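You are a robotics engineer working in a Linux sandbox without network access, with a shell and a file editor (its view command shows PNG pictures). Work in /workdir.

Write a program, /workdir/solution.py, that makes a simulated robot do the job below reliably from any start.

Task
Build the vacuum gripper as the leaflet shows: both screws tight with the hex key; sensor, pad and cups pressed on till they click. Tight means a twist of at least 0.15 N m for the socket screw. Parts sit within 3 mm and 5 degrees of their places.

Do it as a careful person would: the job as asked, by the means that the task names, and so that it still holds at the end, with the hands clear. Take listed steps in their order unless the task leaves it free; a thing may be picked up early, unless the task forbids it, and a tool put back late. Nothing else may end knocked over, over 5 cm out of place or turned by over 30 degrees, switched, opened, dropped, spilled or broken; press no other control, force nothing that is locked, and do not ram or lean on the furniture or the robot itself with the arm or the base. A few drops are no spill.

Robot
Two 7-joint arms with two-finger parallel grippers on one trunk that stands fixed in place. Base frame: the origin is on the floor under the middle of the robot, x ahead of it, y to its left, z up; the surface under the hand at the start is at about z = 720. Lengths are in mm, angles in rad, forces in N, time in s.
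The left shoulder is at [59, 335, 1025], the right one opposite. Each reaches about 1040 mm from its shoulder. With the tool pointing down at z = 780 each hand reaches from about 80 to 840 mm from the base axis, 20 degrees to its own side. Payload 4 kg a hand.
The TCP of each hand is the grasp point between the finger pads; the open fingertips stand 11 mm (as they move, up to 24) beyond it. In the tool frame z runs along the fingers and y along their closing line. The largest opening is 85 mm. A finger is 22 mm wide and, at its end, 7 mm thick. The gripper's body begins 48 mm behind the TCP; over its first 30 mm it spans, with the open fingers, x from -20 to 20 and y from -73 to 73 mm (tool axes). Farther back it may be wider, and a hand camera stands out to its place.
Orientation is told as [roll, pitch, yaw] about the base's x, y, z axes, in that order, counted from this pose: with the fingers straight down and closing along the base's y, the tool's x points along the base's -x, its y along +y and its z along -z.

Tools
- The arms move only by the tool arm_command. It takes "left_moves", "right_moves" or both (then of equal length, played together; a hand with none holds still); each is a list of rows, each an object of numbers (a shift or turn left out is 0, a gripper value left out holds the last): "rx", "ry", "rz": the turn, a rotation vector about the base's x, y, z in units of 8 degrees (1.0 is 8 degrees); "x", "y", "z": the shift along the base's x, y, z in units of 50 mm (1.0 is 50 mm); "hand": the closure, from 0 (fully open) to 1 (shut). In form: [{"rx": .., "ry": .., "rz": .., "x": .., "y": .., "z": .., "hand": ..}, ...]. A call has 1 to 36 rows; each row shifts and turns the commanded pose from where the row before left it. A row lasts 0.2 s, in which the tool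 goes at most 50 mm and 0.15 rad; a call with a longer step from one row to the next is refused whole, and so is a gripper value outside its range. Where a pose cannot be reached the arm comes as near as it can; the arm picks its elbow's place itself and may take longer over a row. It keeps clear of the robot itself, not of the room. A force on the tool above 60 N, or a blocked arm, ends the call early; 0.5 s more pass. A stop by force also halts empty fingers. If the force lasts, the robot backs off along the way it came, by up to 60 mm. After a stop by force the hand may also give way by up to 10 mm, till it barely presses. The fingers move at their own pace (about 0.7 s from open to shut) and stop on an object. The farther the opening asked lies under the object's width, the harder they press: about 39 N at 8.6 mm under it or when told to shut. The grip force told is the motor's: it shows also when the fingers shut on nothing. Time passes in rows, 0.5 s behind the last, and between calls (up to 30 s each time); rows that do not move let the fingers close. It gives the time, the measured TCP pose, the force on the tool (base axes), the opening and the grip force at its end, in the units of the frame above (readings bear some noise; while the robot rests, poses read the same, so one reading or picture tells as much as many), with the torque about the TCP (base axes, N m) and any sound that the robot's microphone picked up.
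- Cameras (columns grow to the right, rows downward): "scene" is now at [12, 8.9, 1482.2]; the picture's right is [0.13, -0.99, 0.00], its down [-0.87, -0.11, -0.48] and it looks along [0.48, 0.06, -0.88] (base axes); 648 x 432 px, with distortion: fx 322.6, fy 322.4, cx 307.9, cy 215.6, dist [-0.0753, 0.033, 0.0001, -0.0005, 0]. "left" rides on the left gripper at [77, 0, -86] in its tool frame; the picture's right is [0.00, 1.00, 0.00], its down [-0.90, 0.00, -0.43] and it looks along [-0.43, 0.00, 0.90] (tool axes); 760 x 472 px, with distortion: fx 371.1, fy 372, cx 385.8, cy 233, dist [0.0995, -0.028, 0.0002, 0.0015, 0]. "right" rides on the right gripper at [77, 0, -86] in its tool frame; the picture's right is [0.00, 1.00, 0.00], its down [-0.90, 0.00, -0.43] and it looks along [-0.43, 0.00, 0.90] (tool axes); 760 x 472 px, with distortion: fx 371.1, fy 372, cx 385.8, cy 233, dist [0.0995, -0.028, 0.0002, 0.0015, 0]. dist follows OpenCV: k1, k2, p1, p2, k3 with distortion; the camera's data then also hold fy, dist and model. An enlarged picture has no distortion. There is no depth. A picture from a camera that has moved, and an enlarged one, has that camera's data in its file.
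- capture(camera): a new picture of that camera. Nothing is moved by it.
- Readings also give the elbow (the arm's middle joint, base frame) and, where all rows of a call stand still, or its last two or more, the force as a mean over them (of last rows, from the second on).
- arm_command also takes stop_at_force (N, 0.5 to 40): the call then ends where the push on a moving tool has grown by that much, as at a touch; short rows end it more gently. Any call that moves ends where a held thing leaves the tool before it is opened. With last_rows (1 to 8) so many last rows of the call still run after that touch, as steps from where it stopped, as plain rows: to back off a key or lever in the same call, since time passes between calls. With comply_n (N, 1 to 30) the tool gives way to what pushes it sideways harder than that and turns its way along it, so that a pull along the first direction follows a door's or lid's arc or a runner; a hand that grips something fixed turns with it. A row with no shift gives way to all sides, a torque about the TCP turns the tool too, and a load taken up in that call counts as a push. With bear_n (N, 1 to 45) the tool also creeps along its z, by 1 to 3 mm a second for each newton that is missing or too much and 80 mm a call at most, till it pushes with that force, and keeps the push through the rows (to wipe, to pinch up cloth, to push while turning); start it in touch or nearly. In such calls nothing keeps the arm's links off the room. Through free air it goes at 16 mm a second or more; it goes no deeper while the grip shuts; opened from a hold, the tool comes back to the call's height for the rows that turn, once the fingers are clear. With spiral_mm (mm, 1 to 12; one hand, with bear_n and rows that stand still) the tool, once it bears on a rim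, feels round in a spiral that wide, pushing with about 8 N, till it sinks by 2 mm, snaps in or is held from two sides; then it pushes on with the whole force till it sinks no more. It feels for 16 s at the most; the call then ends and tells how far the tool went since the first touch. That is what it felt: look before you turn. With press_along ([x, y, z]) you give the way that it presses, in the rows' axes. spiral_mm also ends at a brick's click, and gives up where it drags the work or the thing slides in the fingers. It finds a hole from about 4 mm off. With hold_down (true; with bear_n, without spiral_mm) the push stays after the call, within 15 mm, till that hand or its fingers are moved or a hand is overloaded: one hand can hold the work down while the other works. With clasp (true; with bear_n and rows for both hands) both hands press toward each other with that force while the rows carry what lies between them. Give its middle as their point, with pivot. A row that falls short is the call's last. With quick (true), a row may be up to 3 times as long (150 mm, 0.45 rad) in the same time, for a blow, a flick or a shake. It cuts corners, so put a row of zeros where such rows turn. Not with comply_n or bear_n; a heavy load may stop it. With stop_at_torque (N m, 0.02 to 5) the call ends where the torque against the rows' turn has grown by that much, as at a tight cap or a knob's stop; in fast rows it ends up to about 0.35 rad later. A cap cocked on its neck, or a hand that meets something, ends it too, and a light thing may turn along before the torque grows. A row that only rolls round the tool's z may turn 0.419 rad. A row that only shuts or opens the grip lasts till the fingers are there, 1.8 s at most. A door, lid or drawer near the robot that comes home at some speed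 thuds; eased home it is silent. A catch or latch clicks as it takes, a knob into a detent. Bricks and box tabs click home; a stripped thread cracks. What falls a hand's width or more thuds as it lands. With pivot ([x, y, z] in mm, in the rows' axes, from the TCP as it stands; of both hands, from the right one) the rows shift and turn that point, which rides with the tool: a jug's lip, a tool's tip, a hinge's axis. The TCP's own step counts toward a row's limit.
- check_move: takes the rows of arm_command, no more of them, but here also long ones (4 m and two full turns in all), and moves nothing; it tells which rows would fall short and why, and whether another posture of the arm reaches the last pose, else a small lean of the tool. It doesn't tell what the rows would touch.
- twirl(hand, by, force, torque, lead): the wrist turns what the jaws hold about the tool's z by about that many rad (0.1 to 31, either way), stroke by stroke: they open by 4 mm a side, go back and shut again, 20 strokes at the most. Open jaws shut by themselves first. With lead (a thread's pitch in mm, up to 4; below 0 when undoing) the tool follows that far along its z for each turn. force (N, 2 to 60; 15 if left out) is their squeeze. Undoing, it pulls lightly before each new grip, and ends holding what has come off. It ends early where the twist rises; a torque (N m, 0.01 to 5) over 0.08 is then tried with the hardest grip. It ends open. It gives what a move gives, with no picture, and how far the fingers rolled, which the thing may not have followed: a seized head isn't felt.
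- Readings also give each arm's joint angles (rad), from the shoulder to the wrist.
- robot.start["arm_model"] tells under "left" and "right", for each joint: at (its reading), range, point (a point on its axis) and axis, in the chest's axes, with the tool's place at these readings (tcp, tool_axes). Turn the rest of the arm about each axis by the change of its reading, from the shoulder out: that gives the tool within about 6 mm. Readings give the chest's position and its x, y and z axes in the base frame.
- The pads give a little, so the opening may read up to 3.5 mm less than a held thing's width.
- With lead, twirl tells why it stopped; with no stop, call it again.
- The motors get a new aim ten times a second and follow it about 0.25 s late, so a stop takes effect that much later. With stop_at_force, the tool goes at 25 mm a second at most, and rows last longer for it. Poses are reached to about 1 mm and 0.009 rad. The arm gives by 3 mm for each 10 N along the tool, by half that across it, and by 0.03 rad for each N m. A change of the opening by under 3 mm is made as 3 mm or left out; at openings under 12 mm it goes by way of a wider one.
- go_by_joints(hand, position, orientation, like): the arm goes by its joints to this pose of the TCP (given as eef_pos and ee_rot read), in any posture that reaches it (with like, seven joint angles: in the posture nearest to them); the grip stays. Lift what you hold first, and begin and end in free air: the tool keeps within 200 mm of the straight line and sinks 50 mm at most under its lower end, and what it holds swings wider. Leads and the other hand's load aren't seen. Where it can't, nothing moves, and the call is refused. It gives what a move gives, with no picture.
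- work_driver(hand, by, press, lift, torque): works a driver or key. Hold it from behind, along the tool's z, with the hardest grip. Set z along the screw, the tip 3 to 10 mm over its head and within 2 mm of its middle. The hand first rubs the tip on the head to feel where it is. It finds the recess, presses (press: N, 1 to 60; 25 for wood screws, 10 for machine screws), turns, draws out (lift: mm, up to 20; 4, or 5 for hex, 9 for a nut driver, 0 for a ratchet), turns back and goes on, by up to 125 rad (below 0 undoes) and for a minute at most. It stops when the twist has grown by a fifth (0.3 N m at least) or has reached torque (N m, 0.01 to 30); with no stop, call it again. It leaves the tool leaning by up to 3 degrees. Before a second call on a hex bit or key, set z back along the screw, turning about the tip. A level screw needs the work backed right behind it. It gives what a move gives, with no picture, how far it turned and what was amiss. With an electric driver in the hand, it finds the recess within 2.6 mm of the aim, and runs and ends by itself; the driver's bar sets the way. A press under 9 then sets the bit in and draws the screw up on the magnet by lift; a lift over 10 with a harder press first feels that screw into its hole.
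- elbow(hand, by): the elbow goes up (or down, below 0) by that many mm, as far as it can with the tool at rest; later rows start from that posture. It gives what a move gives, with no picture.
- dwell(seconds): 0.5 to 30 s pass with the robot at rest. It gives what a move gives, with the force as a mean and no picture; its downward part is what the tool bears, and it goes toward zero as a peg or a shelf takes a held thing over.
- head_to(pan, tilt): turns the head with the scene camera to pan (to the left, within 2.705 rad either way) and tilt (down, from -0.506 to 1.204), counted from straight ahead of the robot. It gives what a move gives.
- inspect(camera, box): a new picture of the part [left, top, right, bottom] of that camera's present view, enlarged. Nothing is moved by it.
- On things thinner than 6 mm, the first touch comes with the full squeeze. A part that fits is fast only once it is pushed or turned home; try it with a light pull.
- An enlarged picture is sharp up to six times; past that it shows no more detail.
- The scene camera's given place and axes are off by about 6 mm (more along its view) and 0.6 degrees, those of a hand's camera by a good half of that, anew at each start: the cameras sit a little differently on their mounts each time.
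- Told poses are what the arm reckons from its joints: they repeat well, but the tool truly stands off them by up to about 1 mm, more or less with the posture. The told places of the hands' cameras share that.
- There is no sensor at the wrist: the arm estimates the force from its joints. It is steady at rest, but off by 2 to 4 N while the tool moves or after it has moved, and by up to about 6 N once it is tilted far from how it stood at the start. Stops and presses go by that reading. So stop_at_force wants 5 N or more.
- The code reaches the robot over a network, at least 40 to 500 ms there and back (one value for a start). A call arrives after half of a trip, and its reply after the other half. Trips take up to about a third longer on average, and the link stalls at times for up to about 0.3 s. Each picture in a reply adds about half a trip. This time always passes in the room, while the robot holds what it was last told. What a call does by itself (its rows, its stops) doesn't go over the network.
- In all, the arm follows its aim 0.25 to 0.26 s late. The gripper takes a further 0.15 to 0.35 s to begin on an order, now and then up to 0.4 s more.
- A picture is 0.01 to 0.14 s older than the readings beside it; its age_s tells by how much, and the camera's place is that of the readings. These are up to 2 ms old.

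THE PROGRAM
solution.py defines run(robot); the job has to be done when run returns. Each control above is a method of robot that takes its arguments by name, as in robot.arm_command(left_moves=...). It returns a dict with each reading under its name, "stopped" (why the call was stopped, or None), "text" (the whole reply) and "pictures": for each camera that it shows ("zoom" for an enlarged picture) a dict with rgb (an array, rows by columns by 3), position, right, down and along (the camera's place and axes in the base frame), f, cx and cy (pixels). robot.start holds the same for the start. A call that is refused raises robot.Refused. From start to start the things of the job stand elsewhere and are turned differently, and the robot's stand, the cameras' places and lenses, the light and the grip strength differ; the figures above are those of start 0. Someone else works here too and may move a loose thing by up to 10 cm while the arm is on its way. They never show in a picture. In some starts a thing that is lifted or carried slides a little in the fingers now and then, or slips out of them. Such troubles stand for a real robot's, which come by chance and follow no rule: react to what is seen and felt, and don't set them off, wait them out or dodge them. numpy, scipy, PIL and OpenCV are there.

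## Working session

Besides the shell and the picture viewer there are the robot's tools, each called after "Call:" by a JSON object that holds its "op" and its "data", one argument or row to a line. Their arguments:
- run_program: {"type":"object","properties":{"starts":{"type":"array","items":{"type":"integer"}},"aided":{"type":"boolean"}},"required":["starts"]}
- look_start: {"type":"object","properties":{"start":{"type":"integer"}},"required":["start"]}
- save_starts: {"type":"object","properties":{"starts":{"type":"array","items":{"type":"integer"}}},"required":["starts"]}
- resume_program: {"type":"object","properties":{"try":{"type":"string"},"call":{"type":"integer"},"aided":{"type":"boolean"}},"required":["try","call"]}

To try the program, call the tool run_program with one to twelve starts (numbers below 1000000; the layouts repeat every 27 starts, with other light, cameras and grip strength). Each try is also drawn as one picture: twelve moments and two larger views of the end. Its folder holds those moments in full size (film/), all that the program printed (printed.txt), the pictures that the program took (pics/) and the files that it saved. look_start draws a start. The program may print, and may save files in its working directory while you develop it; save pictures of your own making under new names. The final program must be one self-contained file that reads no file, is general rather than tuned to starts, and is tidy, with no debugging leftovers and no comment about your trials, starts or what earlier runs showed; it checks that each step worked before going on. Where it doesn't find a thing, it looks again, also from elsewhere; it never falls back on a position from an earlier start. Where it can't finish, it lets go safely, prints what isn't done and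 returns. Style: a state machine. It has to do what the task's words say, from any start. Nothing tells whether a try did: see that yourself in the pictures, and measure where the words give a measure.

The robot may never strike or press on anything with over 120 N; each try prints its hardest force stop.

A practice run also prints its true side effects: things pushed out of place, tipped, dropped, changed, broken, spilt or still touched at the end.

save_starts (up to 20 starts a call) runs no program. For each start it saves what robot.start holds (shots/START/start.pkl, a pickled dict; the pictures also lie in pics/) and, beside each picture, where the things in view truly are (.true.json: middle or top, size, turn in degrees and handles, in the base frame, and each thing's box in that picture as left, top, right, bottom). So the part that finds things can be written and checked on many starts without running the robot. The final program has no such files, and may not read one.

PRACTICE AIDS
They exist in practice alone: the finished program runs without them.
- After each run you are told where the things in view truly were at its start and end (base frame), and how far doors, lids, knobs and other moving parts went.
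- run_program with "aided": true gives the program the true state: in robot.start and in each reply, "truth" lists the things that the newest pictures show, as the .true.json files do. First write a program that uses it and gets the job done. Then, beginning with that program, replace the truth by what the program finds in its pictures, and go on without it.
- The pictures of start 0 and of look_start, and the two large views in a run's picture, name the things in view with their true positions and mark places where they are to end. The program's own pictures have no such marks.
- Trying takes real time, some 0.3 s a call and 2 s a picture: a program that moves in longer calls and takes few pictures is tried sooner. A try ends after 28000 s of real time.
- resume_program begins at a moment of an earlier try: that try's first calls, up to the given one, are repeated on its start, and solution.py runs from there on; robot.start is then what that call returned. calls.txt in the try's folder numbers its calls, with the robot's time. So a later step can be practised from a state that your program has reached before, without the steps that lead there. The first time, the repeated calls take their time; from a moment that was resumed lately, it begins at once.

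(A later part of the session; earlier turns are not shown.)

```bash
cd /workdir && ls && wc -l src/*.py && diff -r src src_021
```

```text
KEEP
__pycache__
cal.pkl
cal0.pkl
dat.py
dev.py
exp_body.py
exp_cup.py
exp_rel.py
gather.py
last.sh
layout_rough.pkl
leaf.pkl
lg
lib0.py
m1.py
m2.py
m3.py
meas.py
mkb.py
mock.py
mont.py
pics
prog.py
ref.pkl
runs
rv.py
shots
solution.py
src
src_016
src_018
src_021
start0
sub.py
t1.py
t10.py
t11.py
t12.py
t13.py
t14.pkl
t14.py
t15.py
t16.py
t17.py
t18.py
t19.py
t2.py
t20.py
t21.py
t22.py
t23.py
t24.py
t25.py
t26.py
t27.py
t28.py
t29.py
t3.py
t30.py
t31.py
t32.py
t33.py
t4.py
t5.py
t6.py
t7.py
t8.py
t9.py
things.pkl
v
wrapper.py
   168 src/a_geometry.py
    59 src/b_hand.py
   150 src/c_shapes.py
   189 src/d_arm.py
   116 src/e_view.py
   148 src/f_fit.py
   138 src/g_kinds.py
   155 src/h_bench.py
   327 src/i_plan.py
    51 src/j_seats.py
   411 src/k_hand.py
   353 src/l_job.py
  2265 total
diff -r src/c_shapes.py src_021/c_shapes.py
49,51d48
<     def rims(self, eye):
<         return self.edges
< 
54c51
<         edges = [self.rims(eye)]
---
>         edges = [self.edges]
64,77d60
< 
< 
< class Coil(Shape):
<     """A helical spring with closed ends. The outline of its end turns depends on where they are seen from."""
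< 
<     def __init__(self, radius, wire, height):
<         turns = [circle(0, 0, z, radius, 30) for z in (wire, height - wire)]
<         super().__init__([post(0, 0, 0, height, radius + wire)], turns, [(0, 0, radius + wire, wire, radius + wire, height - wire)],
<                          opaque=[post(0, 0, wire, height - wire, radius + wire)])
<         self.wire = wire
< 
<     def rims(self, eye):
<         aside = np.pad(self.wire * unit(np.cross(self.edges[:, 3:6], self.edges[:, :3] - eye)), ((0, 0), (0, 4)))
<         return np.vstack([self.edges + aside, self.edges - aside])
diff -r src/g_kinds.py src_021/g_kinds.py
128,131c128,129
<     """The pose as it is if the thing stands flat on the floor under it, or a spring lies on it; none unless it nearly does."""
<     shape, middle = kind.shape, pose(kind.shape.middle)
<     lying = shape is SPRING and abs(pose.axis[2]) < 0.7
<     level = unit(pose.axis * [1, 1, 0]) if lying else UP * np.sign(pose.axis[2])
---
>     """The pose as it is if the thing stands flat on the floor under it; none unless it nearly does."""
>     shape, level = kind.shape, UP * np.sign(pose.axis[2])
133c131,132
<     flat = np.array([*middle[:2], bench.floor_under(middle) + (shape.solids[0].half[0] if lying else shape.middle[2])])
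---
>     middle = pose(shape.middle)
>     flat = np.array([*middle[:2], bench.floor_under(middle) + shape.middle[2]])
```

```bash
cd /workdir && cat src/a_geometry.py src/b_hand.py src/d_arm.py src/e_view.py
```

```text
"""Assembles the vacuum gripper on its stand, in the order of the leaflet.

Lengths are in mm and angles in rad. The program is a state machine (class Job) on top of
  - models of the parts, the fixtures and the hand, made of boxes and cylinders,
  - vision, which fits these models to pictures from the hand cameras,
  - a planner, which chooses collision-free grips and turns parts over by regripping,
  - the arms' moves, with force stops wherever something may be touched.
"""
import contextlib
import itertools
from collections import namedtuple
from functools import lru_cache

import cv2
import numpy as np
from scipy.spatial.transform import Rotation

TABLE = 720.0
UP = np.array([0.0, 0.0, 1.0])
DOWNWARD = np.diag([-1.0, 1.0, -1.0])


# ---------------------------------------------------------------------------------------------
# Geometry
# ---------------------------------------------------------------------------------------------

def turn(vector):
    """Rotation matrix (or matrices) of a rotation vector."""
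    vector = np.asarray(vector, float)
    return Rotation.from_rotvec(vector.reshape(-1, 3)).as_matrix().reshape(*vector.shape, 3)


def unit(v):
    v = np.asarray(v, float)
    return v / np.maximum(np.linalg.norm(v, axis=-1, keepdims=True), 1e-9)


def angle(a, b):
    return np.arccos(np.clip((unit(a) * unit(b)).sum(-1), -1, 1))


def wrap(a):
    return (a + np.pi) % (2 * np.pi) - np.pi


def swing(a, b):
    """Rotation vector of the shortest turn that takes direction a to direction b."""
    axis = np.cross(a, b) + [1e-9, 0, 0]
    return unit(axis) * angle(a, b)[..., None]


def heading(a):
    return np.array([np.cos(a), np.sin(a), 0.0])


class Pose:
    """A place and an orientation."""

    def __init__(self, p=(0, 0, 0), R=np.eye(3)):
        self.p, self.R = np.array(p, float), R

    def __call__(self, points):
        return np.asarray(points, float) @ self.R.T + self.p

    def __matmul__(self, other):
        return Pose(self(other.p), self.R @ other.R)

    def __add__(self, shift):
        return Pose(self.p + shift, self.R)

    def local(self, points):
        return (np.asarray(points, float) - self.p) @ self.R

    def inverse(self):
        return Pose(-self.p @ self.R, self.R.T)

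    def distance(self, other):
        """How far the poses are apart, with a turn counted at a lever of 100 mm."""
        return np.linalg.norm(self.p - other.p) + 100 * Rotation.from_matrix(self.R @ other.R.T).magnitude()

    @property
    def axis(self):
        return self.R[:, 2]

    @property
    def yaw(self):
        return np.arctan2(self.R[1, 0], self.R[0, 0])

    @property
    def tilt(self):
        return float(angle(self.axis, UP))


class Solid:
    """A box or, if round, a cylinder about its own z."""

    def __init__(self, pose, half, round_=False):
        self.pose, self.half, self.round = pose, np.array(half, float), round_

    def moved(self, pose):
        return Solid(pose @ self.pose, self.half, self.round)

    def corners(self, grow=0.0):
        ring = RING[::3] if self.round else np.array([[1, 1, 0], [1, -1, 0], [-1, -1, 0], [-1, 1, 0]])
        return self.pose(np.vstack([ring + UP, ring - UP]) * (self.half + grow))

    def skin(self, step):
        """Points on the surface, at most step apart."""
        ticks = [np.linspace(-1, 1, int(np.ceil(2 * h / step)) + 1) for h in self.half]
        grid = np.stack(np.meshgrid(*ticks), -1).reshape(-1, 3)
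        grid = grid[abs(grid).max(1) > 0.999]
        if self.round:
            grid[:, :2] = unit(grid[:, :2]) * abs(grid[:, :2]).max(1, keepdims=True)
        return self.pose(grid * self.half)


RING = np.array([heading(a) for a in np.arange(48) * np.pi / 24])


def box(x, y, z0, z1, hx, hy, yaw=0.0):
    return Solid(Pose((x, y, (z0 + z1) / 2), turn(UP * yaw)), (hx, hy, (z1 - z0) / 2))


def post(x, y, z0, z1, r):
    return Solid(Pose((x, y, (z0 + z1) / 2)), (r, r, (z1 - z0) / 2), True)


class Obstacles:
    """A set of solids, arranged for distance queries."""

    def __init__(self, solids):
        self.p = np.array([s.pose.p for s in solids])
        self.R = np.array([s.pose.R for s in solids])
        self.half = np.array([s.half for s in solids])
        self.round = np.array([s.round for s in solids])
        reach = (abs(self.R) @ self.half[..., None])[..., 0]
        self.low, self.high = self.p - reach, self.p + reach
        sides = np.array([(x, y, z) for x in (-1, 1) for y in (-1, 1) for z in (-1, 1)], float)
        half = self.half * np.where(self.round[:, None], [0.71, 0.71, 1], 1)
        self.corners = ((sides * half[:, None]) @ self.R.transpose(0, 2, 1) + self.p[:, None]).reshape(-1, 3)

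    def gap(self, points, most=12.0):
        """Least distance of the points from the solids (below 0 inside), up to most."""
        near = ((points.max(0, initial=-np.inf) > self.low - most) & (points.min(0, initial=np.inf) < self.high + most)).all(1)
        if not near.any():
            return most
        local = (points[None] - self.p[near, None]) @ self.R[near]
        d = abs(local) - self.half[near, None]
        rounds = self.round[near]
        d[rounds, :, 0] = np.hypot(local[rounds, :, 0], local[rounds, :, 1]) - self.half[near][rounds, :1]
        d[rounds, :, 1] = -1e3
        outside = np.maximum(d, 0)
        return min(most, float((np.sqrt((outside * outside).sum(2)) + np.minimum(d.max(2), 0)).min()))

    def hide(self, points, eye):
        """Which of the points the solids hide from the eye."""
        o = (points[None] - self.p[:, None]) @ self.R
        d = (eye - self.p[:, None]) @ self.R - o + 1e-9
        half = np.maximum(self.half[:, None] - 0.3, 0.01)
        t0, t1 = (-half - o) / d, (half - o) / d
        first, last = np.minimum(t0, t1).max(2), np.maximum(t0, t1).min(2)
        a, b = (d[..., :2] ** 2).sum(2), (o[..., :2] * d[..., :2]).sum(2)
        root = np.sqrt(np.maximum(b * b - a * ((o[..., :2] ** 2).sum(2) - half[..., 0] ** 2), 0))
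        first = np.where(self.round[:, None], np.maximum(first, (-b - root) / a), first)
        last = np.where(self.round[:, None], np.minimum(last, (-b + root) / a), last)
        return ((last > np.maximum(first, 0)) & (first < 1)).any(0)


# ---------------------------------------------------------------------------------------------
# The hand, in its tool frame
# ---------------------------------------------------------------------------------------------

STROKE = 85.0


def fingertip(width):
    """How far the fingertips stand beyond the TCP at this opening."""
    return np.sqrt(57.15 ** 2 - (width / 2 - 5.7) ** 2) - 32.7


def link(a, b, half_x, half_thick):
    """A bar of the finger linkage between two points (y, z)."""
    a, b = np.array([0, *a]), np.array([0, *b])
    R = turn([np.arctan2(a[1] - b[1], b[2] - a[2]), 0, 0])
    return Solid(Pose((a + b) / 2, R), (half_x, half_thick, np.linalg.norm(b - a) / 2))


@lru_cache(None)
def hand_solids(width):
    """The hand at this opening: the two finger pads first."""
    h, e, shut = width / 2, fingertip(width), 1 - width / STROKE
    crank = (62 - 7 * shut, -87 + 24 * shut)
    solids = [box(0, s * (h + 3.5), e - 37, e, 11, 3.5) for s in (1, -1)]
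    for s in (1, -1):
        solids += [link((s * (h + 5), e - 24), (s * (h + 25), e - 51), 12, 5),
                   link((s * (h + 22), e - 47), (s * crank[0], crank[1]), 13, 7),
                   link((s * (h + 9), e - 40), (s * 13, -77), 19.5, 6)]
    camera = Solid(Pose((82, 0, -97), turn([0, -0.445, 0])), (22, 22, 13))
    return solids + [camera, box(0, 0, -90, -60, 20, 62), box(0, 0, -150, -72, 37, 43),
                     box(52, 0, -185, -120, 42, 52), post(0, 0, -330, -150, 48)]


@lru_cache(None)
def hand_skin(width):
    """Points on the hand's surface, in three groups: finger pads, linkage, body."""
    solids = hand_solids(width)
    return [np.vstack([s.skin(step) for s in group])
            for group, step in ((solids[:2], 4.5), (solids[2:8], 9), (solids[8:], 22))]


@lru_cache(None)
def hand_body(width):
    return Obstacles(hand_solids(width))


def clearance(obstacles, tool, width, most=12.0):
    """The hand's distance from the obstacles at this tool pose and opening, up to most."""
    width = min(int(round(width)), int(STROKE))
    for points in hand_skin(width):
        most = obstacles.gap(tool(points), most)
        if most < -1:
            return most
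    corners = tool.local(obstacles.corners)
    corners = corners[(abs(corners - [30, 0, -150]) < np.array([80, 75, 180]) + most).all(1)]
    return hand_body(width).gap(corners, most) if len(corners) else most


# ---------------------------------------------------------------------------------------------
# The arms
# ---------------------------------------------------------------------------------------------

UPPER_ARM, FOREARM, WRIST_TO_TCP = 420.8, 314.3, 309.5


class Trouble(Exception):
    """A step did not work and is worth another try."""


class Slipped(Trouble):
    """The held thing seems to have left the fingers."""


def tool_turn(lean, yaw):
    """The tool's orientation: turned by yaw about the vertical, then leaned by a rotation vector."""
    return turn(lean) @ turn(np.multiply.outer(yaw, UP)) @ DOWNWARD


def lean_and_yaw(R):
    """The inverse of tool_turn."""
    lean = swing(-UP, R[..., 2])
    upright = turn(-lean) @ R @ DOWNWARD
    return lean, np.arctan2(upright[..., 1, 0], upright[..., 0, 0])


class Arm:
    """One arm with its gripper. Its natural yaw has the hand camera on the side far from the shoulder.

    sounds is what has been heard during its moves; tried lists the tool poses at which the present step has been tried.
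    """

    def __init__(self, robot, name):
        self.robot, self.name = robot, name
        self.side = 1 if name == "left" else -1
        self.shoulder = np.array([59.0, 335.0 * self.side, 1025.0])
        self.reply = robot.start
        self.sounds, self.tried, self.at_rest = "", [], True

    def read(self, what):
        return self.reply[f"{self.name}_{what}"]

    @property
    def pose(self):
        return Pose(self.read("eef_pos"), Rotation.from_euler("xyz", self.read("ee_rot")).as_matrix() @ DOWNWARD)

    @property
    def opening(self):
        return self.read("opening")

    @property
    def force(self):
        return np.array(self.read("wrist_force"))

    @property
    def parking(self):
        p = np.array([470.0, 340.0 * self.side, 1100.0])
        return Pose(p, self.leaning(p))

    def parked_other(self):
        """The room that the other hand takes up while it is parked."""
        x, y, z = self.parking.p
        return post(x + 20, -y, z - 30, z + 400, 110)

    def azimuth(self, p):
        return np.arctan2(p[..., 1] - self.shoulder[1], p[..., 0] - self.shoulder[0])

    def leaning(self, p, lean=0.0, twist=0.0):
        """The orientation at p that leans away from the shoulder, twisted from the natural yaw."""
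        a = self.azimuth(p)
        return tool_turn(np.multiply.outer(-lean, heading(a + np.pi / 2)), a + np.pi + twist)

    def strain(self, p, R):
        """How awkward tool poses are with the elbow up; infinite where the arm cannot take them."""
        z = R[..., 2]
        span = p - WRIST_TO_TCP * z - self.shoulder
        reach = np.linalg.norm(span, axis=-1)
        out = unit(span)
        across = unit(np.cross(UP, out))
        cos = np.clip((UPPER_ARM ** 2 + reach ** 2 - FOREARM ** 2) / (2 * UPPER_ARM * reach), -1, 1)[..., None]
        forearm = unit(span - UPPER_ARM * (cos * out + np.sqrt(1 - cos ** 2) * np.cross(out, across)))
        roll = abs(np.arctan2((z * across).sum(-1), (z * np.cross(across, forearm)).sum(-1)))
        bend = angle(z, forearm)
        spin = angle(R[..., 1], np.cross(z, forearm))
        twist = abs(wrap(lean_and_yaw(R)[1] - self.azimuth(p) - np.pi))
        ahead = span[..., 0]
        excess = [(reach - 690) / 25, (420 - reach) / 40, (0.55 - bend) / 0.2, (bend - 1.75) / 0.15,
                  (spin - 1.7) / 0.5, roll / 1.3, twist / 2.2, (180 - ahead) / 50]
        able = ((reach > 345) & (reach < 731) & (bend > 0.25) & (bend < 1.97) & (ahead > 110)
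                & (roll < 1.9) & (spin < 2.55) & (twist < 2.55))
        return np.where(able, sum(np.maximum(e, 0) ** 2 for e in excess), np.inf)

    def reluctance(self, tool):
        """The cost of trying a tool pose that is much like those tried before."""
        return 2.0 * sum(tool.distance(tried) < 25 for tried in self.tried)

    def within_reach(self, pose, reach=715.0):
        """The pose, drawn toward the shoulder if the arm would have to stretch for it."""
        span = pose.p - WRIST_TO_TCP * pose.axis - self.shoulder
        excess = np.hypot(*span[:2]) - np.sqrt(reach ** 2 - span[2] ** 2)
        return pose + -max(excess, 0) * unit(span * [1, 1, 0])

    def between(self, start, goal, step, twist_near=0.0):
        """Poses from start to goal, a row apart, on the side of the turn that the wrist allows."""
        (lean0, yaw0), (lean1, yaw1) = lean_and_yaw(start.R), lean_and_yaw(goal.R)
        middle0, middle1 = self.azimuth(start.p) + np.pi + twist_near, self.azimuth(goal.p) + np.pi
        yaw0, yaw1 = middle0 + wrap(yaw0 - middle0), middle1 + wrap(yaw1 - middle1)
        turned = np.hypot(np.linalg.norm(lean1 - lean0), yaw1 - yaw0)
        n = int(np.ceil(max(1, np.linalg.norm(goal.p - start.p) / step, turned / 0.13)))
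        return [Pose(start.p + t * (goal.p - start.p), tool_turn(lean0 + t * (lean1 - lean0), yaw0 + t * (yaw1 - yaw0)))
                for t in np.arange(1, n + 1) / n]

    def rows(self, legs):
        """Rows of arm_command for legs of (goal pose, mm per row), from where the tool stands."""
        rows, last, twist = [], self.pose, -self.side * self.read("joint angles")[6]
        for goal, step in legs:
            for pose in self.between(last, goal, step, twist):
                spin = Rotation.from_matrix(pose.R @ last.R.T).as_rotvec() / np.radians(8)
                values = [*(pose.p - last.p) / 50, *spin]
                rows.append(dict(zip(("x", "y", "z", "rx", "ry", "rz"), map(float, values))))
                last = pose
            twist = 0.0
        return rows

    def call(self, tool, **arguments):
        self.reply = getattr(self.robot, tool)(**arguments)
        self.at_rest = tool == "dwell"
        self.sounds += "".join(line for line in self.reply["text"].split("\n") if line.startswith("heard"))
        if "left the tool" in (self.reply["stopped"] or ""):
            raise Slipped("the fingers have closed further on the part")
        return self.reply["stopped"]

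    def play(self, rows, **options):
        """Plays the rows; tells why they were stopped, if they were."""
        for i in range(0, len(rows), 36):
            stopped = self.call("arm_command", **{self.name + "_moves": rows[i:i + 36]}, **options)
            if stopped:
                return stopped
        return None

    def rest(self):
        """Waits till the last move has died away."""
        if not self.at_rest:
            self.call("dwell", seconds=0.5)

    def go(self, legs, width=None):
        """Moves through free air, and sets the opening on the way."""
        rows = self.rows(legs)
        if width is not None:
            rows[0]["hand"] = float(np.clip(1 - width / STROKE, 0, 1))
        stopped = self.play(rows)
        goal = legs[-1][0]
        if not stopped and self.pose.distance(goal) > 8:
            stopped = self.play(self.rows([(goal, 25)]))
        if stopped or self.pose.distance(goal) > 12:
            raise Trouble(f"the {self.name} arm did not get to its goal ({stopped})")

    def settle(self, goal, tolerance=0.5):
        """Takes out what is left of the error after a move."""
        for gain in (1.0, 0.7, 0.7):
            pose = self.pose
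            if np.linalg.norm(pose.p - goal.p) < tolerance and pose.distance(goal) < tolerance + 0.8:
                return
            self.play(self.rows([(Pose(pose.p + gain * (goal.p - pose.p), goal.R), 8)]) + [{}])

    def feel(self, goal, step=5.0):
        """Moves slowly to the goal or to a touch; tells how far it stayed short along the way."""
        way = unit(goal.p - self.pose.p)
        self.play(self.rows([(goal, step)]), stop_at_force=6.0)
        return float((goal.p - self.pose.p) @ way)

    def approach(self, goal):
        """Moves slowly to the goal; tells if it got there. The force reading is noisy, so one stop is no proof of a touch."""
        return any(self.feel(goal) < 2.5 for _ in range(2))

    def set_width(self, width):
        """Opens or shuts the fingers. A soft part that gives way in them is taken for one that has left."""
        with contextlib.suppress(Slipped):
            self.play([{"hand": float(np.clip(1 - width / STROKE, 0, 1))}])

    def raise_elbow(self):
        """Brings the elbow back up if it has swung out to the side."""
        pose = self.pose
        across = unit(np.cross(UP, pose.p - WRIST_TO_TCP * pose.axis - self.shoulder))
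        if abs((self.read("elbow") - self.shoulder) @ across) > 90:
            self.call("elbow", hand=self.name, by=200)


# ---------------------------------------------------------------------------------------------
# Pictures
# ---------------------------------------------------------------------------------------------

def camera_pose(picture):
    return Pose(picture["position"], np.array([picture["right"], picture["down"], picture["along"]]).T)


def misplacement(error):
    """The pose that a vector of three shifts and three turns (at a lever of 200 mm) stands for."""
    return Pose(error[:3], turn(error[3:] / 200))


class View:
    """A picture without distortion, with its camera and the hand's solids.

    table is the table's colour as this camera shows it; all colours are judged against it.
    """

    def __init__(self, picture, error=np.zeros(6), hand=(), shrink=1, table=np.full(3, 100.0)):
        rgb = cv2.resize(np.float32(picture["rgb"]), None, fx=1 / shrink, fy=1 / shrink, interpolation=cv2.INTER_AREA)
        self.f = picture["f"] / shrink
        self.centre = (np.array([picture["cx"], picture["cy"]]) + 0.5) / shrink - 0.5
        self.size = np.array(rgb.shape[1::-1])
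        self.told = camera_pose(picture)
        self.pose = self.told @ misplacement(error)
        self.hand = list(hand)
        soft, table = cv2.GaussianBlur(rgb, (0, 0), 0.8), np.float32(table)
        self.colours = soft[::4, ::4].copy()
        self.tone = np.sqrt(soft * 100 / table[1] + 4)
        red, self.light, blue = cv2.split(np.log(soft + 6) - np.log(table + 6))
        self.redness, self.blueness = red - self.light, blue - self.light

    def project(self, points):
        c = self.pose.local(points)
        return c[..., :2] / np.maximum(c[..., 2:], 1) * self.f + self.centre

    def rays(self, pixels):
        flat = (np.asarray(pixels, float) - self.centre) / self.f
        return unit(np.concatenate([flat, np.ones_like(flat[..., :1])], -1) @ self.pose.R.T)

    def on_level(self, pixels, z):
        rays = self.rays(pixels)
        return self.pose.p + rays * (z - self.pose.p[2]) / rays[..., 2:]

    def scale(self, point):
        """Pixels per mm at this point."""
        return self.f / self.pose.local(point)[2]

    def inside(self, pixels, border=3):
        return ((pixels > border) & (pixels < self.size - 1 - border)).all(-1)

    def cover(self, solids, grow=0.0):
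        """The mask of the pixels on which these solids lie."""
        mask = np.zeros(self.light.shape, np.uint8)
        for solid in solids:
            corners = solid.corners(grow)
            if self.pose.local(corners)[:, 2].min() < 20:
                corners = Solid(solid.pose, solid.half + grow, solid.round).skin(15)
                corners = corners[self.pose.local(corners)[:, 2] > 20]
            if len(corners):
                cv2.fillConvexPoly(mask, cv2.convexHull(np.int32(self.project(corners) * 4)), 1, shift=2)
        return mask > 0


def sample(image, pixels):
    """The image's values at a two-dimensional array of pixel places."""
    return cv2.remap(image, np.float32(pixels), None, cv2.INTER_LINEAR, borderMode=cv2.BORDER_REPLICATE)


class Camera:
    """The camera of one hand; error is how it sits off its told place, table is the table's colour in it."""

    def __init__(self, arm):
        picture = arm.robot.start["pictures"][arm.name]
        self.arm = arm
        self.mount = arm.pose.inverse() @ camera_pose(picture)
        self.f, self.centre = picture["f"], np.array([picture["cx"], picture["cy"]])
        self.size = np.array(picture["rgb"].shape[1::-1])
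        self.error, self.table = np.zeros(6), np.full(3, 100.0)

    def shoot(self, point, field, shrink=1):
        """An enlarged picture that is centred on the point and about field mm high there."""
        self.arm.rest()
        tool = self.arm.pose
        c = (tool @ self.mount @ misplacement(self.error)).local(point)
        flat = c[:2] / c[2]
        middle = self.centre + self.f * flat * (1 + 0.1 * flat @ flat)
        half = self.size / 2 * np.clip(self.f * field / c[2] / self.size[1], 1 / 6, 1)
        middle = np.clip(middle, half, self.size - half)
        reply = self.arm.robot.inspect(camera=self.arm.name, box=[int(x) for x in (*middle - half, *middle + half)])
        hand = [s.moved(tool) for s in hand_solids(round(self.arm.opening))[:8]]
        return View(reply["pictures"]["zoom"], self.error, hand, shrink, self.table)

    def vantages(self, point, sights, distance):
        """For each line of sight, the best tool pose to look at the point from, and its cost."""
        lean, twist = (a.ravel() for a in np.meshgrid(np.arange(-0.1, 0.65, 0.1), np.arange(-1.8, 1.81, 0.3)))
        R = self.arm.leaning(point, lean, twist)
        turned = Rotation.from_matrix(R @ self.arm.pose.R.T).magnitude()
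        found = []
        for sight in sights:
            p = point - distance * sight - R @ self.mount.p
            c = sight @ (R @ self.mount.R)
            right, down = c[:, 0] / c[:, 2], c[:, 1] / c[:, 2]
            cost = (self.arm.strain(p, R) + (right / 0.4) ** 4 + ((down + 0.18) / 0.2) ** 4 + 0.5 * turned
                    + np.linalg.norm(p - self.arm.pose.p, axis=1) / 500)
            best = cost.argmin()
            found.append((cost[best], Pose(p[best], R[best])))
        return found


def sight_lines(slant, count=12):
    """Lines of sight that slant from straight down toward all sides."""
    return [np.sin(slant) * heading(a) - np.cos(slant) * UP for a in np.arange(count) * 2 * np.pi / count]
```

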